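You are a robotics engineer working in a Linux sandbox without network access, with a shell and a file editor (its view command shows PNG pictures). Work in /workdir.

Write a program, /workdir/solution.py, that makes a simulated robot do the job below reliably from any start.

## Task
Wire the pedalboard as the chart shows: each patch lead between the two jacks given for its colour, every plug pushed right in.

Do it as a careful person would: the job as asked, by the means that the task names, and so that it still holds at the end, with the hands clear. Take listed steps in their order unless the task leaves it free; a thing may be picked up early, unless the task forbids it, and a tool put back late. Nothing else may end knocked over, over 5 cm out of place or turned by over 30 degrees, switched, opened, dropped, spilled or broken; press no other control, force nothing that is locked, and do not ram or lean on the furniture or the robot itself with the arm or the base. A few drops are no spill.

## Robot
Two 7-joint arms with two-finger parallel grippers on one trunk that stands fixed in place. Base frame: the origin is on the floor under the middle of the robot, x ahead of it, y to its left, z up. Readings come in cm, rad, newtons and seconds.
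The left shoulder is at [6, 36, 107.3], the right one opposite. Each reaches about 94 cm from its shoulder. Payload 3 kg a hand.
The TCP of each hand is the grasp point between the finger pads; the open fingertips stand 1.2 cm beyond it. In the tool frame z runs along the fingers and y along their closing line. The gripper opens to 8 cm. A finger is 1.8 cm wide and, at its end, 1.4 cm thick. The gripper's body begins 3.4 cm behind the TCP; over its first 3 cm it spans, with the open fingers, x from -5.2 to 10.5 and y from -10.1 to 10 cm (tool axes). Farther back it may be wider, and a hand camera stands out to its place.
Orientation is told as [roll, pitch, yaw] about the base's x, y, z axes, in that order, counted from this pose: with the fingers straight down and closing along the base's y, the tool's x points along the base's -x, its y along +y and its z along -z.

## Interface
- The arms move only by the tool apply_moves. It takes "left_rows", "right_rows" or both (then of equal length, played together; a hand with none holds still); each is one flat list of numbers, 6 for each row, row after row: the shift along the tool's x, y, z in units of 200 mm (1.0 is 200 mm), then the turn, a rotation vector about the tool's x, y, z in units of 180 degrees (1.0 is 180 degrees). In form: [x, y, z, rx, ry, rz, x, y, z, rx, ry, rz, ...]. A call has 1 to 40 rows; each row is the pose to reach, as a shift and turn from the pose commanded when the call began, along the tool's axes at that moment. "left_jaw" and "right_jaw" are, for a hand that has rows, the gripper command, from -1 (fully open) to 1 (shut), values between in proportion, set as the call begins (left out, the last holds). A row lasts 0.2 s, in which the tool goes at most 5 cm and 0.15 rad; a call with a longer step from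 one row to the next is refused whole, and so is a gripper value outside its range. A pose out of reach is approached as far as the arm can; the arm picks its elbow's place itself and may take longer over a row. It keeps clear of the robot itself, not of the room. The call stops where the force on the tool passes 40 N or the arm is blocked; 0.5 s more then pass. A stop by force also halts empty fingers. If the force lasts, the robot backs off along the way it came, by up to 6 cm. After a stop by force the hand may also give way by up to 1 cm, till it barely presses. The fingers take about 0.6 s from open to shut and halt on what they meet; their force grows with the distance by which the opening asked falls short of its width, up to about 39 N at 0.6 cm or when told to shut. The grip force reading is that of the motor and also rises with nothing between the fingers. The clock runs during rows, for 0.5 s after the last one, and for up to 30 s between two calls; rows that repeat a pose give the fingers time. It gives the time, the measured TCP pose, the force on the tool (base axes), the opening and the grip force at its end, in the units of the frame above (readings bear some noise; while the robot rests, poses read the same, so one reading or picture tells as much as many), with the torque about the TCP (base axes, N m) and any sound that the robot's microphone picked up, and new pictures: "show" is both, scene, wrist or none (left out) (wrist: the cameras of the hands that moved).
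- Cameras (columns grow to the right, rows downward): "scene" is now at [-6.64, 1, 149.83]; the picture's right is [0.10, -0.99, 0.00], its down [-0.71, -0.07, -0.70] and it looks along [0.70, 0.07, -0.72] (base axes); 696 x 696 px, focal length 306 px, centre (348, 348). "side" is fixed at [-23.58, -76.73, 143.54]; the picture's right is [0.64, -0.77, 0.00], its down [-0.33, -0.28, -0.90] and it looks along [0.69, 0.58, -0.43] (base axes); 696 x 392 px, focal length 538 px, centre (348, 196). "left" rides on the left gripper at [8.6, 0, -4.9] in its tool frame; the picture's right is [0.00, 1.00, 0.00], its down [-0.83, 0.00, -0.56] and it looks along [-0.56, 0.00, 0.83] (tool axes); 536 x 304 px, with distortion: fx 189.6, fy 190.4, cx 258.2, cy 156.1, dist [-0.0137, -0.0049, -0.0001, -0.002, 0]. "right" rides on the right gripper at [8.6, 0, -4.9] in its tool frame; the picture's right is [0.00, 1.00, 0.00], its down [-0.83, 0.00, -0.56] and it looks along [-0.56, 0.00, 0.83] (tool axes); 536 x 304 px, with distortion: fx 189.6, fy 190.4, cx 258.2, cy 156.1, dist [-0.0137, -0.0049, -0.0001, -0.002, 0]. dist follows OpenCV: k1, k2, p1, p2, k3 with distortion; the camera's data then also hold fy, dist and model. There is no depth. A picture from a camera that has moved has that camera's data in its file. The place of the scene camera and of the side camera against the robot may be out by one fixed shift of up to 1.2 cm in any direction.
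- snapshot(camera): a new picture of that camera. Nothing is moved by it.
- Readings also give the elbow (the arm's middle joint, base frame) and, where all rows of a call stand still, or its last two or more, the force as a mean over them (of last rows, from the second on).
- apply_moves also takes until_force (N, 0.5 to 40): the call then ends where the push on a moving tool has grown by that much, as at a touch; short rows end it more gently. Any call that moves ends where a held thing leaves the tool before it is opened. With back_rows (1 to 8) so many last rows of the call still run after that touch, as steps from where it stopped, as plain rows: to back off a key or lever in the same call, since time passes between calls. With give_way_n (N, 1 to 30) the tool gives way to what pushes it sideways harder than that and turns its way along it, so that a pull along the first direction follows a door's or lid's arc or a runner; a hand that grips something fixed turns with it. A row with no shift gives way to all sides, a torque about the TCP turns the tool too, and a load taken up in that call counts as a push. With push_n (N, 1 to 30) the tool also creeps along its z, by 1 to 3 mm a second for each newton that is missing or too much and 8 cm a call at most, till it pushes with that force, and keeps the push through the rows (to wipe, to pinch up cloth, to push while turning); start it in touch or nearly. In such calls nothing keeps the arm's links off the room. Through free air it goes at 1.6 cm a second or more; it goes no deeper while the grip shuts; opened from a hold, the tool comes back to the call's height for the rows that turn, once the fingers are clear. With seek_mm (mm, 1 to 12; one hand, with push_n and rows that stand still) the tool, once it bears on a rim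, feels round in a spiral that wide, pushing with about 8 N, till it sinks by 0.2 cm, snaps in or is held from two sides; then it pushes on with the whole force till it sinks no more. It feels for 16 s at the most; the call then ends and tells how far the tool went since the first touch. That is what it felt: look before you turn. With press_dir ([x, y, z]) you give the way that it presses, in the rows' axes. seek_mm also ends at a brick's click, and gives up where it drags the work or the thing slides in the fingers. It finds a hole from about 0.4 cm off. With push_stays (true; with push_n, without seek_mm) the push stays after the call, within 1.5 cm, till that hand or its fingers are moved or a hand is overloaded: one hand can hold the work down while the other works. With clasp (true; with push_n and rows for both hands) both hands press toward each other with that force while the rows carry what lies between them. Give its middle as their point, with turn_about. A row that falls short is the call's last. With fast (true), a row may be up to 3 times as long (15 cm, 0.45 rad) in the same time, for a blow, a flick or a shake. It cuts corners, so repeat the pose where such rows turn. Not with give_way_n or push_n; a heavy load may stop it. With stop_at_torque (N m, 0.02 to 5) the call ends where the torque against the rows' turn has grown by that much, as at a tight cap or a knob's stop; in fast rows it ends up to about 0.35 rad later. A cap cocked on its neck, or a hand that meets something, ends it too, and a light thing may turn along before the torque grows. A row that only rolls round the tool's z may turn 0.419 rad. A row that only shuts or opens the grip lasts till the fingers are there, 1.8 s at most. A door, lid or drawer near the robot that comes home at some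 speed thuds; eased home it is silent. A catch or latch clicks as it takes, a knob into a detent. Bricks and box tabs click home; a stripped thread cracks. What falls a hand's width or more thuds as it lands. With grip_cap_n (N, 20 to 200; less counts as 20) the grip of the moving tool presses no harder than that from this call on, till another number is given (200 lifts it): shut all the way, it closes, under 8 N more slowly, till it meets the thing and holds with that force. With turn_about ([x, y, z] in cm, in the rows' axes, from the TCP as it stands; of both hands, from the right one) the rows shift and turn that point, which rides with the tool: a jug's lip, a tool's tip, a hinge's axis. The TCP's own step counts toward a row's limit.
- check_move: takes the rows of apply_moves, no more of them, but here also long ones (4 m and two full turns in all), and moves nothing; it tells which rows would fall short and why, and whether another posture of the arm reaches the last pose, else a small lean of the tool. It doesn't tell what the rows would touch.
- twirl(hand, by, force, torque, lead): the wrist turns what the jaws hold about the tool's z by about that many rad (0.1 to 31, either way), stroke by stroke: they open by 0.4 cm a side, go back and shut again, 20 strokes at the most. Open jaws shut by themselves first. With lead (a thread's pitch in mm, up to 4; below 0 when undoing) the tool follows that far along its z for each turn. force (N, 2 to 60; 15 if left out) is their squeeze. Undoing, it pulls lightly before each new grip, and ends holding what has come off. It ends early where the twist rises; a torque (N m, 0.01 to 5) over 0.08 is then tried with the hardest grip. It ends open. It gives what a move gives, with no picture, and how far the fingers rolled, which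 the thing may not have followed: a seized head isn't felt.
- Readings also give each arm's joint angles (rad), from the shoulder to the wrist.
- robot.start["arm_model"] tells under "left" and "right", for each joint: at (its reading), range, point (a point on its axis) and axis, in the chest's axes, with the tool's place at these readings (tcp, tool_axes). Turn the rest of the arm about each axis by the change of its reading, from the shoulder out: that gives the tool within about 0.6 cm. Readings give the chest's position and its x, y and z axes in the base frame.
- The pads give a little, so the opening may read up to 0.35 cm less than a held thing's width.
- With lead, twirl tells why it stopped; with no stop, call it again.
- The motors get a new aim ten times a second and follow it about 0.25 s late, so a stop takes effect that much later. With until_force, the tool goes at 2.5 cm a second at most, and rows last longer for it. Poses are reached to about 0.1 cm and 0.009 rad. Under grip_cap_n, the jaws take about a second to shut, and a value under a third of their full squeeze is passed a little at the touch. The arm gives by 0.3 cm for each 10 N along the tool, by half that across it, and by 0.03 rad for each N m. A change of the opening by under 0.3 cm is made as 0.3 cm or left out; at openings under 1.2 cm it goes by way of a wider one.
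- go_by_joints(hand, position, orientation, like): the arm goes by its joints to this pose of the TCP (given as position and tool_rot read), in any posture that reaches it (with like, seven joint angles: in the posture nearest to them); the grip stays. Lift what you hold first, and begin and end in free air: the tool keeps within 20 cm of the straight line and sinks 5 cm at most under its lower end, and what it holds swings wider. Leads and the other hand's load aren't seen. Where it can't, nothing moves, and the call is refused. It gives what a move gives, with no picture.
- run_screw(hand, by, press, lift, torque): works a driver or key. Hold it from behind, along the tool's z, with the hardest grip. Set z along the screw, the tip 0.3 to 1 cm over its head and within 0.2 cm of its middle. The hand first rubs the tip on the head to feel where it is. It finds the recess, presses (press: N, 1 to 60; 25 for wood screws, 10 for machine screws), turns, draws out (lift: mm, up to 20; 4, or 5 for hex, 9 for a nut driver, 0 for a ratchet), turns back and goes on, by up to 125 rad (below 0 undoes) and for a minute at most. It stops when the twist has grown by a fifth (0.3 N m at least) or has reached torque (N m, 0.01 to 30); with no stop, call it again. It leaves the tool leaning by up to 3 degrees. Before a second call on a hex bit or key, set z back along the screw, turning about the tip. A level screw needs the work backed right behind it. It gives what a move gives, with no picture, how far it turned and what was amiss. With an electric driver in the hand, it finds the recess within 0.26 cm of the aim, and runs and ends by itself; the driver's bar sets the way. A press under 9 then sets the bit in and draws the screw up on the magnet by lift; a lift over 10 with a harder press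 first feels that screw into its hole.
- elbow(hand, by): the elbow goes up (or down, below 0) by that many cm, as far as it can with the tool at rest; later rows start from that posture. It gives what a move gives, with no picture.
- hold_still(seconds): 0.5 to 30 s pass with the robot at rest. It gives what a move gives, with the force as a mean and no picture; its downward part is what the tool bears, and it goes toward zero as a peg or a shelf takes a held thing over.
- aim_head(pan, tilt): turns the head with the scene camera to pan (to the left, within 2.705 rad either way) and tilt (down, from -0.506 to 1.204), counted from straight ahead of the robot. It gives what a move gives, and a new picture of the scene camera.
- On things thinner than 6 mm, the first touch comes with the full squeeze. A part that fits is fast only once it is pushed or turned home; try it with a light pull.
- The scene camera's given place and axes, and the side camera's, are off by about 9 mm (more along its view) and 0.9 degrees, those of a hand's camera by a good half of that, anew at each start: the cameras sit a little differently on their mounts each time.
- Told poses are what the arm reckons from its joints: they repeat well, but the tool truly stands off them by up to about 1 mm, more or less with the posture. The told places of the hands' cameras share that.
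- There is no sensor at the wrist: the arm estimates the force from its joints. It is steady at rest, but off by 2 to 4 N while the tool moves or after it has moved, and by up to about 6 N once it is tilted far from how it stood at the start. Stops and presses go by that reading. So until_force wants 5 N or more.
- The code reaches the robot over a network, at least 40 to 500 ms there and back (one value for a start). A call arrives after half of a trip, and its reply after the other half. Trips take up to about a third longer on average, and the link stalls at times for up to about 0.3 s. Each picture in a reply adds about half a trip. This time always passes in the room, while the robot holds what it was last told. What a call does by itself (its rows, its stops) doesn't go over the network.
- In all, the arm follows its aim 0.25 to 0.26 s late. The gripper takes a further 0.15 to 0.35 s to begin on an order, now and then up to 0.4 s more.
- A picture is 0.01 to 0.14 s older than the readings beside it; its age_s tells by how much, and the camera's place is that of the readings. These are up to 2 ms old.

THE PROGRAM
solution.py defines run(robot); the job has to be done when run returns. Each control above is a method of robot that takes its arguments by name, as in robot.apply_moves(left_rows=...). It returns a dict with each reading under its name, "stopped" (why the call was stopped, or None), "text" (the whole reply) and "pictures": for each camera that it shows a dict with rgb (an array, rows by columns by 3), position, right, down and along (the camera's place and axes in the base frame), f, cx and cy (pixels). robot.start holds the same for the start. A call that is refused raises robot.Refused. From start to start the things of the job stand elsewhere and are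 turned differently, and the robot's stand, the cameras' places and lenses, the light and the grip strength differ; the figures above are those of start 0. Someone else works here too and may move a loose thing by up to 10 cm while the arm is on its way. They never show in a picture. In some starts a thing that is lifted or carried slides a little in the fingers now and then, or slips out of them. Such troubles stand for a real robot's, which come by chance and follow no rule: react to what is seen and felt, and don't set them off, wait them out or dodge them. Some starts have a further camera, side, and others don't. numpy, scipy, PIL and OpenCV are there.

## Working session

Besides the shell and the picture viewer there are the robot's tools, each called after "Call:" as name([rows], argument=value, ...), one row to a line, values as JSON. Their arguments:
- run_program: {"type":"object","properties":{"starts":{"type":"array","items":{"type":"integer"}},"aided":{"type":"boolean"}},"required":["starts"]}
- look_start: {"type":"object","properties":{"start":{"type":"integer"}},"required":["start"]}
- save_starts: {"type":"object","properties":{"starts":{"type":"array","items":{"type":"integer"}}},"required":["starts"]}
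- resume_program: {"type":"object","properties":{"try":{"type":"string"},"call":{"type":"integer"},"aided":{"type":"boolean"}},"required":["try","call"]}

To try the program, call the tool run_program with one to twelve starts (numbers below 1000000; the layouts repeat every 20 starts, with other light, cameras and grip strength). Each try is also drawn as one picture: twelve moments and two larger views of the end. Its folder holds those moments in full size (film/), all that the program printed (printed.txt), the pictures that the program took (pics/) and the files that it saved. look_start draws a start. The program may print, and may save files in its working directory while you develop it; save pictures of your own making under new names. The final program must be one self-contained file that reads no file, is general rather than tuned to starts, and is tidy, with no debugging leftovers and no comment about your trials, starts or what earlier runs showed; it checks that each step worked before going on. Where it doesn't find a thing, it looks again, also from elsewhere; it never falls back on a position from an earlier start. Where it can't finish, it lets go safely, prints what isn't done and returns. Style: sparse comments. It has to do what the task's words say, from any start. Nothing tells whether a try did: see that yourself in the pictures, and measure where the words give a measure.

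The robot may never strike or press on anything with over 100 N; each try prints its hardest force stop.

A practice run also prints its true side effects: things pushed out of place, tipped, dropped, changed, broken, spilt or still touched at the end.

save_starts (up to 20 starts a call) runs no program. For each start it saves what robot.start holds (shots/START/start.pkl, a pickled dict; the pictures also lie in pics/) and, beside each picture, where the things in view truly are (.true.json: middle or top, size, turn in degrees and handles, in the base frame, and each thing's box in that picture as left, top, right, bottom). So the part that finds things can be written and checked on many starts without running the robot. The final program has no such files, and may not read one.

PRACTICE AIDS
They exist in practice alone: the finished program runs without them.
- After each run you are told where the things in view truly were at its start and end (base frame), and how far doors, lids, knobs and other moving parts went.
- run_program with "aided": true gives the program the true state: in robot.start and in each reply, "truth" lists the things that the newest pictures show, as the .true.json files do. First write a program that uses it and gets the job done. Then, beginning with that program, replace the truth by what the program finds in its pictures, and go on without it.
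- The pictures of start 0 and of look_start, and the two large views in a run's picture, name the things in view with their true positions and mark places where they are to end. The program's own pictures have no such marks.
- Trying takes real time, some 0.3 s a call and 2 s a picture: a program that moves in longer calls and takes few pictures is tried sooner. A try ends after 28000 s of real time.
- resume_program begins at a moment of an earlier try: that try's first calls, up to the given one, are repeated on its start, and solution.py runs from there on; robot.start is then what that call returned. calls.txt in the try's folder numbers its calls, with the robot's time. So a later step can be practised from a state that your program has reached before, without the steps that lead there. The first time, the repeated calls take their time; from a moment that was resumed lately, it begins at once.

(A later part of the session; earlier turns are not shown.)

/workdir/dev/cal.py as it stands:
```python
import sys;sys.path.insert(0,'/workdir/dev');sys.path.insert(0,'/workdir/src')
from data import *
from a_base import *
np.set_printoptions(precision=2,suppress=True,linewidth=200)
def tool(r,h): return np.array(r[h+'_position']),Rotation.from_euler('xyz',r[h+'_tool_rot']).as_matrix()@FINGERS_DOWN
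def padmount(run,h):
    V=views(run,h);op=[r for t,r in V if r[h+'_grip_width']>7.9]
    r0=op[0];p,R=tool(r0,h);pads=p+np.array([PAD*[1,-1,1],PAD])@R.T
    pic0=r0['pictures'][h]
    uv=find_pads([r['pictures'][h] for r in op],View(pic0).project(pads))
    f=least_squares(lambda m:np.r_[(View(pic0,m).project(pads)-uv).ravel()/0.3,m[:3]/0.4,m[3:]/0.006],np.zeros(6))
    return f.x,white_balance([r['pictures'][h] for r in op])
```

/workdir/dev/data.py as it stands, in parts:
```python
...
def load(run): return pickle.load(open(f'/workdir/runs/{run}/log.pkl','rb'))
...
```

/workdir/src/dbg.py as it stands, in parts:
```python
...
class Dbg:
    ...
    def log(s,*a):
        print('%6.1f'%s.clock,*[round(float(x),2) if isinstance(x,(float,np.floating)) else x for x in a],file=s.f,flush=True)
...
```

```bash
cd /workdir && cat src/c_arm.py && cat src/d_job.py
```

```text
class Trouble(Exception):
    """A step that did not work."""


class Arm:
    def __init__(self, robot, side):
        self.robot, self.side = robot, side
        self.mount, self.gain = np.zeros(6), np.ones(3)
        self.home = np.array([42.0, 52.0 if side == "left" else -52.0, 108.0])
        self.hold = None
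        model = robot.start["arm_model"][side]
        joints = np.array(model["point"])
        self.shoulder = joints[0] + robot.start["chest position"]
        self.length = np.linalg.norm(joints[3] - joints[1]) + np.linalg.norm(joints[4] - joints[3])
        wrist = np.array(model["tool_axes"]) @ (joints[5] - model["tcp"])
        self.wrist = np.hypot(wrist[0], wrist[1]), wrist[2]
        self.picture = None
        self.read(robot.start)

    def read(self, reply):
        self.position = np.array(reply[self.side + "_position"])
        self.axes = Rotation.from_euler("xyz", reply[self.side + "_tool_rot"]).as_matrix() @ FINGERS_DOWN
        self.force = np.array(reply[self.side + "_wrist_force"])
        self.width = reply[self.side + "_grip_width"]
        self.stopped = reply.get("stopped")
        self.snapped = "snap" in str(reply.get("heard"))
        self.picture = (reply.get("pictures") or {}).get(self.side)
        DBG.reply(self, reply)  #D

    def reaches(self, position, axes, spare=2.0):
        aside, behind = self.wrist
        d = (position - self.shoulder) @ axes + (0, 0, behind)
        return np.hypot(np.hypot(d[0], d[1]) - aside, d[2]) < self.length - spare

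    def tool_points(self, points):
        return self.position + np.asarray(points) @ self.axes.T

    def view(self):
        if self.picture is None:
            self.read(self.robot.snapshot(camera=self.side))
        outer = self.width / 2 + 1.4
        return View(self.picture, self.mount, self.gain, self.tool_points([(0.9, -outer, 1.2), (0.9, outer, 1.2)]))

    def play(self, poses, opening=None, look=False, **options):
        """Run through poses, one a row. Rows add to the last command, so they also undo its error."""
        for first in range(0, len(poses), 40):
            rows = [np.r_[(p - self.position) @ self.axes / 20,
                          Rotation.from_matrix(self.axes.T @ a).as_rotvec() / np.pi] for p, a in poses[first:first + 40]]
            call = {self.side + "_rows": np.ravel(rows).tolist(), **options}
            if opening is not None:
                call[self.side + "_jaw"] = 1 - opening / 4
            if look and first + 40 >= len(poses):
                call["show"] = "wrist"
            self.read(self.robot.apply_moves(**call))
            if self.stopped:
                break

    def move(self, *stations, step=4.4, rest=0, **options):
        """Go through (position, axes) stations, starting and ending gently; step is cm a row at most."""
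        stations = [(self.position, self.axes), *stations]
        turns = [Rotation.from_matrix(a.T @ b).as_rotvec() for (_, a), (_, b) in zip(stations, stations[1:])]
        shifts = np.diff([p for p, _ in stations], axis=0)
        rows = np.maximum(np.linalg.norm(shifts, axis=1) / step, np.linalg.norm(turns, axis=1) / 0.14) + 1e-6
        marks = np.r_[0, np.cumsum(rows)]
        ramp = min(3, int(marks[-1] / 2))
        pace = np.convolve(np.ones(int(np.ceil(marks[-1]))), np.ones(ramp + 1))
        poses = []
        for at in np.interp(np.cumsum(pace) / pace.sum() * marks[-1], marks, np.arange(len(marks))):
            k = min(int(at), len(turns) - 1)
            position, axes = stations[k]
            poses.append((position + (at - k) * shifts[k], axes @ Rotation.from_rotvec((at - k) * turns[k]).as_matrix()))
        self.play(poses + poses[-1:] * (rest + options.get("look", 0)), **options)

    def shift(self, by, **options):
        self.move((self.position + by, self.axes), **options)

    def grip(self, opening, **options):
        """Set the fingers, and give them time till they rest."""
        for _ in range(3):
            before = self.width
            self.play([(self.position, self.axes)] * 5, opening, **options)
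            if abs(self.width - opening) < 0.35 or abs(self.width - before) < 0.05 or (opening == 0 and self.width < 1.45):
                return


TILT = 15
HOLD = np.array([0.25, 0.0, -0.84])  # a held plug's middle from the TCP, along and above its heading
HOME_DEPTH = -PLUG_SHOULDER - HOLD[0]  # TCP from the pedal's front when the plug is right in
STIFFNESS = 30.0  # N/cm
HAND = np.vstack([grid(np.linspace(-3.4, 3.4, 5), np.linspace(-10.1, 10, 21), (-3.4, -5)),
                  grid((-5.2,), np.linspace(-6, 6, 7), (-3.4, -5)),
                  grid((6, 8, 10.5), (-2.5, 0, 2.5), (-3.4, -5))])
HANG_TILT, HANG, LEAD = 55, 47, 8.5
LAY = ((0, 0, 41, 55), (7, 0, 34, 45), (11, 0, 26, 30), (11, 2, 18, 15))
Hold = namedtuple("Hold", "colour tilt drop taken_from")
TWIST = (5, 10, 5, 0, -5, -10, -5, 0) * 2


def heading(yaw):
    return turn("z", yaw)[:, 0]


class Job:
    def __init__(self, robot):
        self.robot = robot
        self.arms = [Arm(robot, "left"), Arm(robot, "right")]
        self.pedals = self.bench = self.chart = None
        self.wiring, self.labels = {}, {}
        self.loose = {colour: [] for colour in LEADS}
        self.plugged = {}

    @property
    def level(self):
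        """Height of the axis of a plug that lies on the boards."""
        return self.pedals[2] - JACK_HEIGHT + PLUG_RADIUS

    # Getting about

    def travel(self, arm, position, axes, **options):
        """Go to a pose by way of a height that clears the pedals, with the other arm out of the way."""
        for other in self.arms:
            if other is not arm:
                self.park(other)
        self.cross(arm, position, axes, **options)

    def cross(self, arm, position, axes, **options):
        stations = []
        if self.pedals is not None:
            clear = self.pedals[2] + 8.5
            if arm.position[2] < clear - 0.5:
                stations.append((np.r_[arm.position[:2], clear], arm.axes))
            if position[2] < clear - 0.5:
                stations.append((np.r_[position[:2], clear], axes))
        arm.move(*stations, (position, axes), **options)
        if arm.stopped or np.linalg.norm(arm.position - position) > 1.5:
            raise Trouble(f"the {arm.side} hand was held up ({arm.stopped})")

    def park(self, arm, **options):
        if np.linalg.norm(arm.position - arm.home) > 2:
            self.cross(arm, arm.home, attitude(0), **options)

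    def look(self, arm, position, axes, **options):
        """A view from this pose, or from as near to it as the arm reaches."""
        while not arm.reaches(position, axes):
            position = position + 0.02 * (arm.shoulder - position) * (1, 1, 0)
        self.travel(arm, position, axes, look=True, **options)
        return arm.view()

    def nearer_first(self, point):
        return sorted(self.arms, key=lambda arm: np.linalg.norm(arm.shoulder - point[:3]))

    # Finding things

    def survey(self):
        album = {arm: [arm.view()] for arm in self.arms}
        for arm in self.arms:
            self.park(arm, opening=8, look=True)
            album[arm].append(arm.view())
        self.glance()
        first, second = self.nearer_first(self.pedals)
        side = np.sign(local(self.pedals, second.shoulder)[1])
        for arm, spots in ((first, ((-17, 0, 20, 0), (-6, -12 * side, 9, 15), (-15, 0, 11, 15), (-6, 12 * side, 9, 15))),
                           (second, ((-17, 22 * side, 17, 0), (-7, 19 * side, 9, 15), (-12, 28 * side, 10, 15)))):
            views = [self.look(arm, place(self.pedals, spot[:3]), attitude(spot[3], self.pedals[3])) for spot in spots]
            album[arm] += views
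            if arm is second:
                album[arm] += [self.chart_view(arm, 0), self.table_view(arm, place(self.chart, (-17, 0, 0)), 18)]
            self.calibrate(arm, album[arm], views, arm is first)
        self.bench = self.pedals.copy()
        self.read_wiring([self.corrected(second, album[second][-2])])
        for colour in LEADS:
            self.spot(self.corrected(second, album[second][-1]), colour, place(self.chart, (-17, 0, 0)), (16, 26))
        for colour in LEADS:
            if not self.loose[colour]:
                self.hunt(colour)
        ends = [local(self.bench, plug[:3])[1] for plugs in self.loose.values() for plug in plugs]
        nearest = min(ends, key=abs, default=-30)
        self.seam = (nearest + np.sign(nearest) * 24) / 2
        self.extent = min(ends + [-22]), max(ends + [22])
        DBG.log("survey", self.pedals, self.chart, self.wiring, self.loose, self.seam)  #D

    def glance(self):
        """Find the pedals and the chart roughly with the head camera."""
        for pan, tilt in ((0, 0.72), (0.45, 0.7), (-0.45, 0.7), (0, 0.5), (0, 0.95)):
            reply = self.robot.aim_head(pan=pan, tilt=tilt)
            picture = reply["pictures"]["scene"]
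            view = View(picture, gain=white_balance([picture]))
            score, pedals = find_row(view, PEDAL_MODEL, (65, 0, 80), (30, 55), np.arange(68, 94, 3.0), span(16, 8), 0.8)
            chart_score, chart, _ = find_chart(view, pedals[:3] * (1, 0, 1) + (20, 0, 15), (25, 60), span(24, 4),
                                               pedals[3], [place(pedals, box((-2, 14), (-26, 26), (-4, 4)))])
            DBG.log("glance", score, pedals, chart_score, chart)  #D
            if score > 0.4 and chart_score > 0.25:
                self.pedals, self.chart = pedals, chart
                return
        raise Trouble("the pedalboard and the chart were not found")

    @staticmethod
    def corrected(arm, view):
        return View(view.picture, arm.mount, arm.gain, view.fingers)

    def calibrate(self, arm, album, views, with_pedals):
        """Fit the camera's mount to the finger pads and the jacks, and with it the pedalboard's pose."""
        for tilt in (-25, 45, None):
            pads = arm.tool_points([PAD * (1, -1, 1), PAD])
            picture = arm.view().picture
            pixels = find_pads([view.picture for view in album], View(picture).project(pads))
            if pixels is not None:
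                break
            if tilt is None:
                raise Trouble(f"the {arm.side} camera does not show its fingers")
            album.append(self.look(arm, place(self.pedals, (-8, 0, 25)), attitude(tilt)))
        arm.gain = white_balance([view.picture for view in album])
        spread = np.r_[[0.5] * 3, [0.007] * 3]
        arm.mount, _ = fit_pose(lambda m: View(picture, m).project(pads) - pixels, np.zeros(6), spread)
        if with_pedals:
            _, self.pedals = find_row(self.corrected(arm, views[0]), PEDAL_MODEL, self.pedals[:3], (8, 8),
                                      self.pedals[2] + span(5, 1), self.pedals[3] + span(4, 4), 0.5)
        for reach in (1.1, 0.5):
            sights = [(view.picture, sight_jacks(self.corrected(arm, view), self.pedals, range(len(JACKS)), reach))
                      for view in views]
            sights = [(p, *map(np.array, zip(*pairs))) for p, pairs in sights if pairs]

            def residuals(x):
                return np.vstack([View(picture, x[:6]).project(pads) - pixels] +
                                 [View(p, x[:6]).project(place(x[6:], at)) - seen for p, at, seen in sights])

            x, good = fit_pose(residuals, np.r_[np.zeros(6), self.pedals],
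                               np.r_[spread, np.array([2, 2, 2, 4]) * (1 if with_pedals else 0.03)])
            DBG.log("calibrate", arm.side, x[:3], np.degrees(x[3:6]), x[6:], good.sum(), len(good), residuals(x).std(), residuals(x)[:2].ravel())  #D
            if good.sum() < 9:
                raise Trouble("the jacks were not found")
            arm.mount = x[:6]
            if with_pedals:
                self.pedals = x[6:]
        if with_pedals:
            for k, jack in enumerate(JACKS):
                at = place(self.pedals, jack + LABEL)
                view = min((self.corrected(arm, view) for view in views), key=lambda v: np.linalg.norm(v.eye - at))
                self.labels[k] = face_patch(view, view.rgb.sum(2), self.pedals, jack + LABEL, LABEL_SIZE)[1]

    def pedal_bulk(self):
        parts = [box((-0.3, 12), (-24, 24), (-JACK_HEIGHT, 2.8)), box((2, 12), (-23, 23), (0, 4.1))]
        parts += [JACKS[k] + box((-4.2, 0), (-0.9, 0.9), (-0.9, 0.9)) for k in self.plugged]
        return [place(self.pedals, part) for part in parts]

    def chart_view(self, arm, aside):
        return self.look(arm, place(self.chart, (-21, aside, 16)), attitude(28, self.chart[3]))

    def read_wiring(self, views):
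        for aside in (0, 0, 7, -7):
            view = views.pop() if views else self.chart_view(self.nearer_first(self.chart)[0], aside)
            for yaw in self.chart[3] + np.array([0, 7, -7, 14, -14]):
                score, chart, wiring = find_chart(view, self.chart[:3], (12, 12), span(9, 1.5), yaw, self.pedal_bulk())
                DBG.log("chart", score, chart, wiring)  #D
                if score > 0.3 and wiring:
                    self.chart, self.wiring = chart, wiring
                    return
        raise Trouble("the chart could not be read")

    def track(self, view):
        """Update the pedalboard's pose from a close view; False if it is not where it was."""
        pose = self.pedals
        free = [k for k in range(len(JACKS)) if k not in self.plugged]
        for reach in (1.2, 0.4):
            pairs = sight_jacks(view, pose, free, reach, self.labels)
            if len(pairs) < 4:
                return False
            at, seen = map(np.array, zip(*pairs))
            x, good = fit_pose(lambda x: view.project(place(np.insert(x, 2, pose[2]), at)) - seen,
                               pose[[0, 1, 3]], np.array([1.0, 1.0, 1.5]))
            pose = np.insert(x, 2, pose[2])
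        agree = colours_agree(view, pose)
        DBG.log("track", pose, good.sum(), len(good), agree, np.ptp(at[good, 1]) if good.any() else 0)  #D
        if good.sum() < 4 or np.ptp(at[good, 1]) < 5 or not agree:
            return False
        self.pedals = pose
        return True

    def face(self, arm, k, aside):
        """Look at the pedals from above jack k and measure where they are."""
        for attempt in range(4):
            view = self.look(arm, place(self.pedals, JACKS[k] + (-6, aside * (-1) ** attempt, 8.5)),
                             attitude(TILT, self.pedals[3]))
            if self.track(view):
                return view
            view = self.look(arm, place(self.pedals, JACKS[k] * 0.6 + (-8, 0, 19)), attitude(0, self.pedals[3]))
            score, pose = find_row(view, PEDAL_MODEL, self.pedals[:3], (14, 14), self.pedals[2:3],
                                   self.pedals[3] + span(24, 6), 0.5)
            DBG.log("refind", score, pose)  #D
            if score > 0.3:
                self.pedals = pose
        raise Trouble("the pedalboard is out of sight")

    def table_view(self, arm, point, height=13.0):
< truncated lines 297-317 >
...     """Look for a lead's loose plugs where they should be, then all along the boards."""
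        known = self.loose[colour]
        near = np.mean([plug[:3] for plug in known], 0) if known else place(self.chart, (-17, 0, 0))
        ends = local(self.bench, place(self.chart, [(0, -21, 0), (0, 21, 0)]))[:, 1]
        sweep = [place(self.bench, (-4, y, 0)) for y in np.arange(min(*ends, -24), max(*ends, 24) + 14, 14)]
        for point in [near] + sorted(sweep, key=lambda p: np.linalg.norm(p - near)):
            if self.spot(self.table_view(self.viewer(point), point, 13 if point is near else 17), colour, point):
                return
        raise Trouble(f"no loose {colour} plug was found")

    def viewer(self, point):
        """The arm to look at a point with: one that is out already, if it gets there."""
        above = np.r_[point[:2], self.level + 13]
        able = [arm for arm in self.nearer_first(point) if arm.reaches(above, attitude(0))]
        out = [arm for arm in able if np.linalg.norm(arm.position - arm.home) > 2]
        return (out + able + self.nearer_first(point))[0]

    # Planning

    def room(self, lanes, done, waiting):
        """Free width beside each lane in front of the pedals, given the leads that are in or still wait."""
        spans = [(self.seam, self.seam)]
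        for colour in done:
            ys = local(self.bench, place(self.pedals, JACKS[self.wiring[colour]]))[:, 1]
            spans.append((ys.min() - 2, ys.max() + 2))
        for colour in waiting:
            if self.loose[colour]:
                ys = local(self.bench, np.array(self.loose[colour])[:, :3])[:, 1]
                spans.append((ys.min() - 1, ys.max() + 1))
        return np.min([np.maximum(low - lanes, lanes - high) for low, high in spans], 0)

    def lanes(self):
        return np.arange(self.extent[0], self.extent[1], 0.5)

    def landing(self, jack, done, waiting):
        """Merit and lane of the best place for the loose plug while its mate goes into this jack."""
        lanes = self.lanes()
        apart = abs(lanes - local(self.bench, place(self.pedals, JACKS[jack]))[1])
        merit = np.minimum(self.room(lanes, done, waiting), 7) - 0.1 * abs(apart - 12)
        merit -= 2 * np.maximum(0, 10 - apart) + 2 * np.maximum(0, apart - 20)
        return merit.max(), lanes[merit.argmax()]

    def order(self):
        def merit(leads):
            return sum(max(self.landing(k, leads[:n], leads[n + 1:])[0] for k in self.wiring[colour])
                       for n, colour in enumerate(leads))

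        def distance(colour):
            return min(np.linalg.norm(plug[:3] - self.pedals[:3]) for plug in self.loose[colour])

        return max(itertools.permutations(sorted(LEADS, key=distance)), key=lambda leads: round(merit(leads)))

    def others(self, colour):
        """The other leads that are in, and those that are not."""
        done = [c for c in LEADS if c != colour and c in self.plugged.values()]
        return done, [c for c in LEADS if c != colour and self.missing(c)]

    def clearance(self, position, axes, opening, plug):
        """How far the hand stays from the pedals, the chart and the other plugs."""
        fingers = grid((-0.9, 0, 0.9), np.outer((-1, 1), opening / 2 + np.array([0, 0.7, 1.4])).ravel(), (1.2, 0.2))
        points = position + np.vstack([HAND, fingers]) @ axes.T
        blocks = [(self.pedals, (0, -22.6, -5), (12, 22.6, 2.6)), (self.pedals, (2, -22, 0), (12, 22, 4.1)),
                  (self.pedals, (0, -24, -5), (12, 24, -2))]
        blocks += [(self.pedals, JACKS[k] - (5, 0.7, 0.7), JACKS[k] + 0.7) for k in self.plugged]
        blocks += [(other, (-2.2, -0.55, -0.7), (PLUG_TIP, 0.55, 0.7)) for plugs in self.loose.values()
                   for other in plugs if np.linalg.norm(other[:3] - plug[:3]) > 1.2]
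        gaps = [np.maximum(low - local(pose, points), local(pose, points) - high).max(1) for pose, low, high in blocks]
        sheet = local(self.chart, points)
        gaps.append(np.maximum((sheet @ turn("y", CHART_LEAN - 90))[:, 2] - 0.7, abs(sheet[:, 1]) - 21))
        return np.min(gaps)

    def grasp_for(self, arm, plug, skews=(0, 10, 20, 30, 38)):
        """The straightest free grasp of a lying plug, as (position, axes, opening, skew), or None."""
        for skew in skews:
            options = []
            least = 1.4 / np.cos(np.radians(skew)) + 1.8 * np.tan(np.radians(skew)) + 0.7
            for yaw, roll, spare in itertools.product({plug[3] + skew, plug[3] - skew}, (0, 4, -4), (0, 0.8)):
                axes = attitude(TILT, yaw, roll)
                position = plug[:3] - turn("z", yaw) @ turn("x", roll) @ HOLD + abs(roll) * 0.02 * UP
                gap = self.clearance(position, axes, least + spare, plug)
                if gap > 0.2 and abs(wrap(yaw)) < 125 and arm.reaches(position, axes):
                    options.append((min(gap, 0.9) + 0.3 * spare - 0.03 * abs(roll), (position, axes, least + spare, skew)))
            if options:
                return max(options, key=lambda option: option[0])[1]
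        return None

    def at_jack(self, k, depth, tilt=TILT, drop=-HOLD[2]):
        return place(self.pedals, JACKS[k] + (depth, 0, drop)), attitude(tilt, self.pedals[3])

    def at_lane(self, lane, back=8.5):
        """A lying plug's pose in a lane, clear of the pedals."""
        front = min(0, local(self.bench, self.pedals[:3])[0])
        return np.r_[place(self.bench, (front - back, lane, 0))[:2], self.level, self.bench[3]]

    def serves(self, arm, k):
        return arm.reaches(*self.at_jack(k, HOME_DEPTH), spare=3)

    # Handling

    def pick(self, arm, colour, plug):
        for attempt in range(5):
            grasp = self.grasp_for(arm, plug)
            if grasp is None:
                raise Trouble(f"the {colour} plug cannot be grasped where it lies")
            position, axes, opening, skew = grasp
            off = np.linalg.norm(arm.position + 4 * -UP - position)
            if attempt and off < 0.7 and abs(arm.width - opening) < 0.5 and np.trace(axes.T @ arm.axes) > 2.97:
                break
            if off > 4:
                self.travel(arm, position + 4 * UP, axes, opening=opening, look=True)
            else:
                arm.move((position + 4 * UP, axes), step=2, rest=2, opening=opening, look=True)
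            score, seen = fit_plug(arm.view(), colour, plug, self.hidden(), 1.5)
            DBG.log("fit", colour, round(score, 2), seen, "skew", skew, "open", opening)  #D
            if score < 0.45:
                raise Trouble(f"the {colour} plug is not where it was")
            self.loose[colour] = [seen if other is plug else other for other in self.loose[colour]]
            plug = seen
        arm.move((position + 1.9 * UP, axes), step=1.5, opening=opening)
        arm.move((position, axes), step=0.45, until_force=7)
        if arm.position[2] > position[2] + 0.25:
            arm.shift(5 * UP)
            raise Trouble(f"something lies beside the {colour} plug")
        arm.grip(0, look=True)
        if not 1.1 < arm.width < 1.42:
            self.release(arm, opening)
            raise Trouble(f"the {colour} plug was not caught")
        self.loose[colour] = [other for other in self.loose[colour] if other is not plug]
        arm.hold = Hold(colour, np.degrees(np.arcsin(-arm.axes[2, 0])), arm.position[2] - self.level, plug)
        DBG.log("held", arm.hold, arm.width)  #D

    def release(self, arm, opening):
        arm.grip(opening)
        arm.hold = None
        arm.move((np.r_[arm.position[:2], arm.position[2] + 3], arm.axes), step=1.5)

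    def check_hold(self, arm):
        if arm.width < 1.1:
            colour, arm.hold = arm.hold.colour, None
            self.loose[colour].append(np.r_[arm.position[:2], self.level, 0])
            raise Trouble(f"the {colour} plug slipped out")

    def put_down(self, arm, plug):
        hold = arm.hold
        position, axes = plug[:3] - HOLD[0] * heading(plug[3]) + hold.drop * UP, attitude(hold.tilt, plug[3])
        self.travel(arm, position + 2 * UP, axes, step=3)
        arm.move((position + 0.05 * UP, axes), step=0.45, until_force=7)
        self.loose[hold.colour].append(plug)
        self.release(arm, 2.8)

    def swing_over(self, arm, lane, toward):
        """Lift the lead till its other plug hangs free, and lay that down in the lane, tip ahead."""
        hold, yaw = arm.hold, self.bench[3]
        ahead, raised = heading(yaw), attitude(HANG_TILT, yaw)
        mate = (self.loose[hold.colour] or [hold.taken_from])[0]
        spot = self.at_lane(lane)
        aside = np.sign(toward - lane) * heading(yaw + 90)

        def over(point, forward, height):
            return np.r_[point[:2], self.level + height] + forward * ahead

        arm.move((over(arm.position, 0, 9), arm.axes), (over(mate, -2, 28), raised), (over(mate, 1, HANG), raised), step=3.2)
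        self.check_hold(arm)
        arm.move((over(spot, LEAD, HANG), raised), step=2.6, rest=4)
        DBG.scene(self.robot, "hang")  #D
        self.check_hold(arm)
        arm.move(*[(over(spot, LEAD - back, height) + across * aside, attitude(tilt, yaw))
                   for back, across, height, tilt in LAY], step=1.8)
        self.loose[hold.colour] = [spot]
        self.check_hold(arm)

    def insert(self, arm, k, away):
        hold = arm.hold
        self.face(arm, k, 3.5 * away)
        self.check_hold(arm)
        clear = HOME_DEPTH - PLUG_TIP + PLUG_SHOULDER

        def pose(depth):
            return self.at_jack(k, depth, hold.tilt, hold.drop + 0.04)

        position, axes = pose(clear - 2)
        arm.move((position + 3 * UP, axes), (position, axes), step=2.5)
        arm.move(pose(clear - 1.2), step=0.5)
        arm.move(pose(clear - 0.6), step=0.4, look=True)
        self.check_hold(arm)
        rest = arm.force
        arm.move(pose(HOME_DEPTH + 0.3), step=0.2, until_force=8)
        depth = local(self.pedals, arm.position)[0]
        DBG.log("push", k, round(depth - HOME_DEPTH, 2), arm.force - rest, arm.snapped)  #D
        if depth < clear + 0.6:
            arm.move(pose(clear - 1.5), step=1)
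            self.put_down(arm, hold.taken_from)
            raise Trouble(f"the {hold.colour} plug missed its jack")
        self.plugged[k] = hold.colour
        if not self.drive_home(arm, k, rest):
            raise Trouble(f"the {hold.colour} plug did not snap in")

    def drive_home(self, arm, k, rest):
        """Twist the plug in, which takes too little push to shift the pedalboard, and let go."""
        ahead, snapped = heading(self.pedals[3]), arm.snapped

        def push():
            return (rest - arm.force) @ ahead

        for _ in range(14):
            if snapped or local(self.pedals, arm.position)[0] > HOME_DEPTH + 1.2:
                break
            advance = np.clip(0.3 + (8 - push()) / STIFFNESS, 0.05, 0.55)
            axis = arm.position - arm.hold.drop * UP
            poses = []
            for n, angle in enumerate(TWIST, 1):
                twist = Rotation.from_rotvec(np.radians(angle) * ahead).as_matrix()
                poses.append((axis + twist @ (arm.position - axis) + advance * n / len(TWIST) * ahead, twist @ arm.axes))
            arm.play(poses)
            snapped = arm.snapped
            DBG.log("twist", round(advance, 2), local(self.pedals, arm.position) - JACKS[k] - (HOME_DEPTH, 0, 0), arm.force - rest, snapped)  #D
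        if push() < 7:
            arm.shift((9 - push()) / STIFFNESS * ahead, step=0.2)
            DBG.log("seat", local(self.pedals, arm.position) - JACKS[k] - (HOME_DEPTH, 0, 0), arm.force - rest)  #D
        arm.shift(-max(push() - 2, 0) / STIFFNESS * ahead)
        self.release(arm, 2.2)
        return snapped

    # The job

    def step(self, colour):
        """Get one of the lead's loose plugs into its jack, or nearer to it."""
        self.hunt(colour)
        jacks, plugs = self.missing(colour), self.loose[colour]
        done, waiting = self.others(colour)
        plans = []
        for arm, plug, k in itertools.product(self.arms, plugs, jacks):
            grasp = self.grasp_for(arm, plug)
            if grasp:
                merit, lane = self.landing(k, done, waiting)
                merit = merit if len(jacks) == 2 else 0
                merit += 6 * self.serves(arm, k) - 0.1 * grasp[3] - 0.01 * np.linalg.norm(plug[:3] - arm.shoulder)
                plans.append((merit, arm, plug, k, lane))
        if not plans:
            raise Trouble(f"no {colour} plug can be grasped")
        _, arm, plug, k, lane = max(plans, key=lambda plan: plan[0])
        DBG.log("PLAN", colour, arm.side, plug, k, lane, self.serves(arm, k))  #D
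        self.pick(arm, colour, plug)
        target = local(self.bench, place(self.pedals, JACKS[k]))[1]
        if not self.serves(arm, k):
            self.pass_on(arm, target, lane, len(jacks) == 2)
            return
        if len(jacks) == 2:
            self.swing_over(arm, lane, target)
        else:
            lane = local(self.bench, place(self.pedals, JACKS[sum(self.wiring[colour]) - k]))[1]
        self.insert(arm, k, np.sign(target - lane))

    def pass_on(self, arm, target, lane, whole):
        """Lay the held plug, and its mate if that is loose, where the other hand can take over."""
        lanes = self.lanes()
        others = self.others(arm.hold.colour)
        axes = attitude(TILT, self.bench[3])
        shared = np.array([all(a.reaches(self.at_lane(y)[:3] + UP, axes, 3) for a in self.arms) for y in lanes])
        plans = []
        for beside in (8, -8) if whole else (0,):
            room = np.minimum(self.room(lanes, *others) + 2, self.room(lanes + beside, *others))
            merit = np.minimum(room, 5) - 0.05 * abs(lanes + beside - lane) - 100 * ~shared
            plans.append((merit.max(), lanes[merit.argmax()], beside))
        _, mine, beside = max(plans)
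        DBG.log("pass", mine, beside)  #D
        if whole:
            self.swing_over(arm, mine + beside, mine)
        self.put_down(arm, self.at_lane(mine, 7))

    def wire(self, colour):
        for _ in range(9):
            if not self.missing(colour):
                return
            try:
                self.step(colour)
            except Trouble as trouble:
                print(f"{trouble}; trying again")
                DBG.log("TROUBLE", trouble)  #D
                self.let_go()

    def let_go(self):
        for arm in self.arms:
            if arm.hold:
                self.put_down(arm, arm.hold.taken_from)


def run(robot):
    job = Job(robot)
    try:
        job.survey()
        order = job.order()
        DBG.log("order", order)  #D
        for colour in order:
            job.wire(colour)
        for k in (1, 4, 5, 8):  #D
            job.face(job.nearer_first(job.pedals)[0], k, 0)  #D
    except Trouble as trouble:
        print(trouble)
    finally:  #D
        DBG.save()  #D
    for arm in job.arms:
        job.park(arm)
    print("plugged", len(job.plugged))
```

```bash
cd /workdir && sed -n 208,236p src/d_job.py; ls runs | tail -8; grep -v "^ *[0-9.]*    \. \(survey\|park\|glance\|calibrate\|chart_view\|table_view\)" runs/022_start14/log.txt | cut -c1-190 | tail -90
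```

```text
                self.pedals = pose
        raise Trouble("the pedalboard is out of sight")

    def table_view(self, arm, point, height=13.0):
        point = np.r_[point[:2], self.level + height]
        return self.look(arm, point + (7.5 - 0.62 * height) * heading(self.bench_yaw), attitude(0, self.bench_yaw))

    @property
    def bench_yaw(self):
        return (self.pedals if self.bench is None else self.bench)[3]

    def hidden(self):
        return self.pedal_bulk() + [place(self.chart, CHART_BULK)]

    def missing(self, colour):
        return [k for k in self.wiring[colour] if k not in self.plugged]

    def spot(self, view, colour, point, reach=(14, 16)):
        found = find_plugs(view, colour, np.r_[point[:2], self.level], reach, self.hidden())
        DBG.log("spot", colour, [(round(s, 2), p) for s, p in found])  #D
        self.loose[colour] = [pose for score, pose in found if score > 0.47][:len(self.missing(colour))]
        return self.loose[colour]

    def hunt(self, colour):
        """Look for a lead's loose plugs where they should be, then all along the boards."""
        known = self.loose[colour]
        near = np.mean([plug[:3] for plug in known], 0) if known else place(self.chart, (-17, 0, 0))
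        ends = local(self.bench, place(self.chart, [(0, -21, 0), (0, 21, 0)]))[:, 1]
        sweep = [place(self.bench, (-4, y, 0)) for y in np.arange(min(*ends, -24), max(*ends, 24) + 14, 14)]
021_start12
021_start16
021_start18
021_start2
021_start5
021_start9
022_start14
022_start3
   0.0    . __init__<__init__ l [ 61.66  13.92 111.04] [0. 0. 0.] [0. 0. 0.] 8.0   pic0
   0.0    . __init__<__init__ r [ 49.48 -31.16 106.86] [0.  0.1 0. ] [0. 0. 0.] 8.0   pic1
   6.0 glance 0.69 [67.4 25.2 80.   0. ] 0.44 [ 93.01 -21.24  94.74   0.  ]
  17.7 calibrate left [-0.19  0.42 -0.13] [-0.15 -0.41 -0.38] [66.96 23.02 80.3   0.04] 34 34 0.14 [ 0.01  0.05 -0.02 -0.04]
  17.7 calibrate left [-0.19  0.42 -0.13] [-0.14 -0.41 -0.38] [66.96 23.01 80.3   0.05] 34 34 0.13 [ 0.01  0.05 -0.01 -0.06]
  35.0 calibrate right [-0.06  0.39 -1.27] [-0.43  0.12 -0.33] [66.95 22.99 80.26  0.09] 14 14 0.13 [-0.05 -0.   -0.   -0.04]
  35.0 calibrate right [-0.06  0.38 -1.27] [-0.48  0.1  -0.36] [66.95 22.99 80.27  0.08] 14 14 0.16 [-0.06 -0.05  0.    0.01]
  35.0 chart 0.64 [ 88.49 -22.48  96.91   0.  ] {'red': [0, 4], 'yellow': [1, 2], 'green': [6, 9], 'blue': [3, 8], 'white': [5, 7]}
  35.0 spot red [(0.78, array([ 72.69, -20.68,  76.6 ,   0.  ])), (0.78, array([ 72.64, -24.13,  76.6 ,   0.  ]))]
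  35.0 spot yellow [(0.68, array([72.59, -6.38, 76.6 ,  3.  ])), (0.61, array([72.64, -9.88, 76.6 ,  0.  ]))]
  35.0 spot green [(0.78, array([ 72.69, -17.03,  76.6 ,   0.  ])), (0.73, array([ 72.64, -13.58,  76.6 ,   0.  ]))]
  35.0 spot blue [(0.73, array([ 72.64, -38.53,  76.6 ,  -3.  ])), (0.72, array([ 72.69, -35.08,  76.6 ,  -3.  ]))]
  35.0 spot white [(0.73, array([ 72.74, -28.08,  76.6 ,  -3.  ])), (0.69, array([ 72.74, -31.53,  76.6 ,  -3.  ])), (0.08, array([ 78.19, -37.18,  76.6 , -81.  ]))]
  35.0 survey [66.96 23.01 80.3   0.05] [ 88.49 -22.48  96.91   0.  ] {'red': [0, 4], 'yellow': [1, 2], 'green': [6, 9], 'blue': [3, 8], 'white': [5, 7]} {'red': [array([ 72.69, -20.68,  76.
  35.0 order ('yellow', 'red', 'white', 'green', 'blue')
  41.0 spot yellow [(0.72, array([72.56, -6.28, 76.6 ,  0.  ])), (0.71, array([72.56, -9.68, 76.6 ,  0.  ]))]
  41.0 PLAN yellow left [72.56 -9.68 76.6   0.  ] 2 -0.55 True
  50.9    . pick l [72.44 -9.66 81.28] [  4.  -14.7  -1. ] [-1.5  0.8 -1.1] 2.05   pic14
  50.9 fit yellow 0.73 [72.56 -9.78 76.6   0.  ] skew 0 open 2.1
  52.3    . pick<_run_code l [72.24 -9.83 79.5 ] [  4.  -15.1  -0.9] [-0.9  0.8 -0.7] 2.05   
  54.4    . pick<_run_code l [72.29 -9.84 77.48] [  4.6 -15.   -1.1] [-0.2  2.4 -0.9] 2.05   
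  56.5    . grip<pick l [72.3  -9.83 77.49] [  4.6 -15.   -1.1] [ 0.1  2.4 -0.9] 1.25   pic15 inhand [ 1.4  -0.04 -0.89] tilt 90
  56.5 held Hold(colour='yellow', tilt=np.float64(15.01149423242757), drop=np.float64(0.8943427499782786), taken_from=array([72.56, -9.78, 76.6 ,  0.  ])) 1.25
  60.9    . swing_over<_run_code l [ 73.78  -6.11 123.53] [ -0.3 -54.8   0. ] [-0.4  3.8 -3.1] 1.27   
  65.4    . swing_over<_run_code l [ 66.88  22.39 123.59] [ -0.4 -55.    0.5] [-0.7  3.8 -1.9] 1.27   
  65.4 hang [('y', [64.2, 26.1, 83.8], 9), ('y', [68.6, 22.4, 123.8], 130)]
  71.0    . swing_over<_run_code l [55.97 24.63 94.65] [  0.3 -15.2  -0.1] [-1.8  1.7 -1.4] 1.25   
  72.9    . face<insert l [60.9  37.81 88.75] [ -0.1 -15.1   0.3] [-2.2  0.6 -1.1] 1.25   pic16 inhand [ 1.4  -0.01 -0.95] tilt 90
  72.9 track [66.98 23.03 80.3   0.12] 14 14 True 28.5
  74.7    . insert<_run_code l [60.12 34.29 81.25] [ -0.1 -15.    0. ] [-1.8  2.   1.4] 1.25   
  75.8    . insert<_run_code l [61.01 34.34 81.19] [ -0.1 -15.   -0.1] [-1.6  1.6 -0.1] 1.25   
  77.1    . insert<_run_code l [61.71 34.28 81.2 ] [  0.4 -15.    0.3] [-1.9  0.8 -0.9] 1.25   pic17 inhand [ 1.39  0.   -0.9 ] tilt 90
  81.4    . insert<_run_code l [64.22 34.29 81.22] [ -0.2 -14.8   0.1] [-0.4  0.9 -0.2] 1.25  stopped in row 18 (left hand): the force on the tool changed 
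  81.4 push 2 -1.04 [1.5 0.1 0.7] False
  85.4    . drive_home<insert l [64.56 34.32 81.23] [ -0.1 -14.5   0. ] [-7.2 -1.3  0.5] 1.25   
  85.4 twist 0.55 [-0.7  -0.    0.93] [-5.3 -2.1  1.4] False
  89.3    . drive_home<insert l [64.93 34.3  81.22] [ -0.1 -14.3   0.1] [-6.1 -0.9 -1.5] 1.25   
  89.3 twist 0.39 [-0.33 -0.02  0.92] [-4.2 -1.7 -0.6] False
  93.2    . drive_home<insert l [65.27 34.3  81.21] [ -0.1 -14.4   0.1] [-10.   -2.    2.8] 1.25 snap  
  93.2 twist 0.43 [ 0.01 -0.02  0.91] [-8.1 -2.8  3.7] True
  94.1    . shift<drive_home l [65.27 34.29 81.21] [ -0.1 -14.4   0.1] [-3.3 -1.1 -0.8] 1.25   
  96.2    . grip<release l [65.37 34.34 81.26] [ -0.1 -14.9   0.1] [-2.3  1.6  0.4] 2.25   
  97.7    . release<drive_home l [65.36 34.35 84.33] [ -0.1 -14.9   0.1] [-0.3  0.7 -0.6] 2.25   
 100.0 spot yellow [(0.5, array([ 58.46,  21.46,  76.6 , -57.  ])), (0.29, array([63.06, 36.66, 76.6 ,  6.  ]))]
 100.0 PLAN yellow left [ 58.46  21.46  76.6  -57.  ] 1 5.45 True
 103.7    . pick l [58.19 21.54 81.49] [  4.1 -14.6 -37.6] [0.1 1.6 0.5] 3.65   pic19
 103.7 fit yellow 0.73 [ 58.36  21.41  76.6  -57.  ] skew 20 open 3.64
 105.1    . pick<_run_code l [58.18 21.51 79.29] [  0.  -15.3 -37.1] [-1.1  2.6  1.1] 3.65   
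 107.2    . pick<_run_code l [58.19 21.58 77.5 ] [ -0.3 -14.9 -37.1] [-0.1  1.3  0.4] 3.65   
 109.3    . grip<pick l [58.2  21.58 77.53] [ -0.3 -14.9 -37.1] [0.3 0.8 0.9] 1.25   pic20 inhand [ 1.35  0.05 -0.93] tilt 91
 109.3 held Hold(colour='yellow', tilt=np.float64(14.896902673401405), drop=np.float64(0.9343427499782848), taken_from=array([ 58.36,  21.41,  76.6 , -57.  ])) 1.25
 112.5    . face<insert l [60.87 43.74 88.78] [  0.3 -15.1   0. ] [-0.9 -0.4 -0.8] 1.25   pic21 inhand [ 1.33  0.05 -0.88] tilt 91
 112.5 track [67.03 23.03 80.3   0.08] 10 10 True 22.6
 114.3    . insert<_run_code l [60.23 40.17 81.29] [ -0.3 -15.1   0.1] [ 0.   0.9 -0.1] 1.25   
 115.5    . insert<_run_code l [61.1  40.2  81.27] [  0.1 -14.7   0.1] [-2.5  0.2  0.5] 1.25   
 116.8    . insert<_run_code l [61.66 40.27 81.25] [  0.  -14.7   0.2] [-0.9  0.4 -0.3] 1.25   pic22 inhand [ 1.35  0.02 -0.94] tilt 90
 120.9    . insert<_run_code l [64.17 40.2  81.22] [  0.  -15.1   0.1] [-1.4 -0.4 -1.2] 1.25  stopped in row 17 (left hand): the force on the tool changed 
 120.9 push 1 -1.13 [-0.5 -0.8 -0.9] False
 124.8    . drive_home<insert l [64.36 40.22 81.23] [ -0.1 -14.8   0.2] [-8.5  0.5  0.6] 1.25   
 124.8 twist 0.55 [-0.94 -0.01  0.93] [-7.6  0.1  0.9] False
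 128.7    . drive_home<insert l [64.79 40.23 81.27] [ -0.3 -15.1   0.2] [-6.8  2.1  0.5] 1.25   
 128.7 twist 0.31 [-0.51  0.    0.97] [-5.9  1.7  0.8] False
 132.6    . drive_home<insert l [65.08 40.23 81.24] [ -0.3 -15.    0.2] [-10.7  -1.1   1.2] 1.25   
 132.6 twist 0.37 [-0.22  0.    0.94] [-9.8 -1.5  1.5] False
 136.5    . drive_home<insert l [65.34 40.21 81.26] [ -0.1 -14.9   0. ] [-10.8   0.8   1.7] 1.25   
 136.5 twist 0.24 [ 0.04 -0.02  0.96] [-9.9  0.4  2. ] False
 140.4    . drive_home<insert l [65.57 40.22 81.24] [  0.  -14.8   0.1] [-10.   -0.4   2.2] 1.25 snap  
 140.4 twist 0.24 [ 0.27 -0.01  0.94] [-9.1 -0.8  2.5] True
 141.3    . shift<drive_home l [65.58 40.22 81.24] [  0.  -14.9   0. ] [-1.4  0.1  0.1] 1.25   
 143.4    . grip<release l [65.57 40.22 81.24] [  0.  -14.9   0. ] [-1.3  0.5  0. ] 2.25   
 144.9    . release<drive_home l [65.57 40.23 84.27] [  0.  -14.9   0. ] [-1.2  0.7 -1.4] 2.25   
```

```bash
cd /workdir && cat dev/mod.py && cat > dev/ih.py <<'E'
import pickle,sys,numpy as np,cv2
rows=[]
for run in ('022_start3','022_start14'):
    L=pickle.load(open(f'/workdir/runs/{run}/log.pkl','rb'))
    ims=[]
    for i,(tag,side,m,g,r) in enumerate(L):
        if r[side+'_grip_width']<1.5:
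            im=r['pictures'][side]['rgb'][90:304,190:330]
            im=cv2.resize(np.ascontiguousarray(im),None,fx=1.6,fy=1.6,interpolation=cv2.INTER_CUBIC)
            cv2.putText(im,f'{i} {tag[:10]}',(2,12),0,0.4,(255,0,0))
            ims.append(im)
    ims=ims[:9]
    while len(ims)<9: ims.append(np.zeros_like(ims[0]))
    rows.append(np.hstack(ims))
cv2.imwrite('/workdir/v/ih.png',np.vstack(rows)[...,::-1])
E
python3 dev/ih.py; grep -n "inhand\|push\|TROUBLE" runs/022_start3/log.txt | cut -c1-170
```

```text
from cal import *
import time
exec(open('/workdir/src/b_see.py').read())
def mk(r,h,m,g):
    v=View(r['pictures'][h],m,g)
    if h!='scene':
        p,R=tool(r,h);w=r[h+'_grip_width']/2+1.4;v.fingers=p+np.array([[0.9,-w,1.2],[0.9,w,1.2]])@R.T
    return v
def draw(v,F,im=None,s=3,col=(0,255,255)):
    if im is None: im=cv2.resize(np.clip(v.rgb*1.3,0,255).astype(np.uint8)[...,::-1].copy(),None,fx=s,fy=s,interpolation=cv2.INTER_CUBIC)
    for sc,q in F:
        for part in (BODY,RELIEF,rod(1.45,4.5,0.3)):
            u=((v.project(place(q,part))+0.5)*s-0.5).astype(np.float32)
            cv2.polylines(im,[np.round(cv2.convexHull(u)).astype(np.int32)],True,col,1)
        u=(v.project(q[:3])*s).astype(int);cv2.putText(im,'%.2f'%sc,(int(u[0])+12,int(u[1])),0,0.45,col,1)
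    return im
36:  55.9    . grip<pick l [72.42  0.28 77.59] [  3.8 -15.   -0.9] [0.6 0.1 2.1] 1.24   pic15 inhand [ 1.28 -0.04 -0.99] tilt 90
42:  72.5    . face<insert l [60.88 53.78 88.71] [  0.  -14.8   0.4] [ 1.1  0.  -0.5] 1.24   pic16 inhand [ 1.32  0.01 -1.  ] tilt 90
46:  76.6    . insert<_run_code l [61.6  50.24 81.3 ] [  0.  -14.9   0.3] [ 0.2  0.5 -0.6] 1.24   pic17 inhand [ 1.4  -0.05 -1.  ] tilt 90
48:  80.1 push 1 -1.69 [ 2.6 -0.1  0.2] False
77: 131.2    . grip<pick l [57.43 36.95 77.62] [  4.1 -15.1 -47.5] [0.9 1.1 1.3] 1.24   pic20 inhand [ 1.28  0.05 -1.03] tilt 90
79: 134.5    . face<insert l [60.97 40.9  88.76] [  0.  -15.1  -0.1] [ 1.  -0.3  0.1] 1.24   pic21 inhand [ 1.23  0.   -0.96] tilt 93
83: 138.7    . insert<_run_code l [61.85 44.49 81.41] [  0.  -15.1   0. ] [-0.7 -0.7 -0.5] 1.24   pic22 inhand [ 1.25 -0.09 -1.01] tilt 93
85: 141.3 push 2 -2.7 [ 1.7  0.2 -0.7] False
91: 151.9 TROUBLE the yellow plug missed its jack
99: 165.2    . grip<pick l [57.42 37.   77.61] [  4.1 -15.  -57.7] [ 0.3 -0.3  1.2] 1.24   pic25 inhand [ 1.26  0.03 -1.02] tilt 90
101: 168.8    . face<insert l [61.26 40.92 88.77] [  0.2 -14.9  -0.5] [1.2 0.3 0.8] 1.24   pic26 inhand [ 1.24 -0.01 -0.97] tilt 90
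105: 172.9    . insert<_run_code l [61.89 44.48 81.36] [ -0.3 -14.8  -0.4] [0.4 0.5 0.8] 1.24   pic27 inhand [ 1.21 -0.07 -0.96] tilt 90
107: 176.5 push 2 -1.49 [ 3.  -0.6 -1.6] False
```

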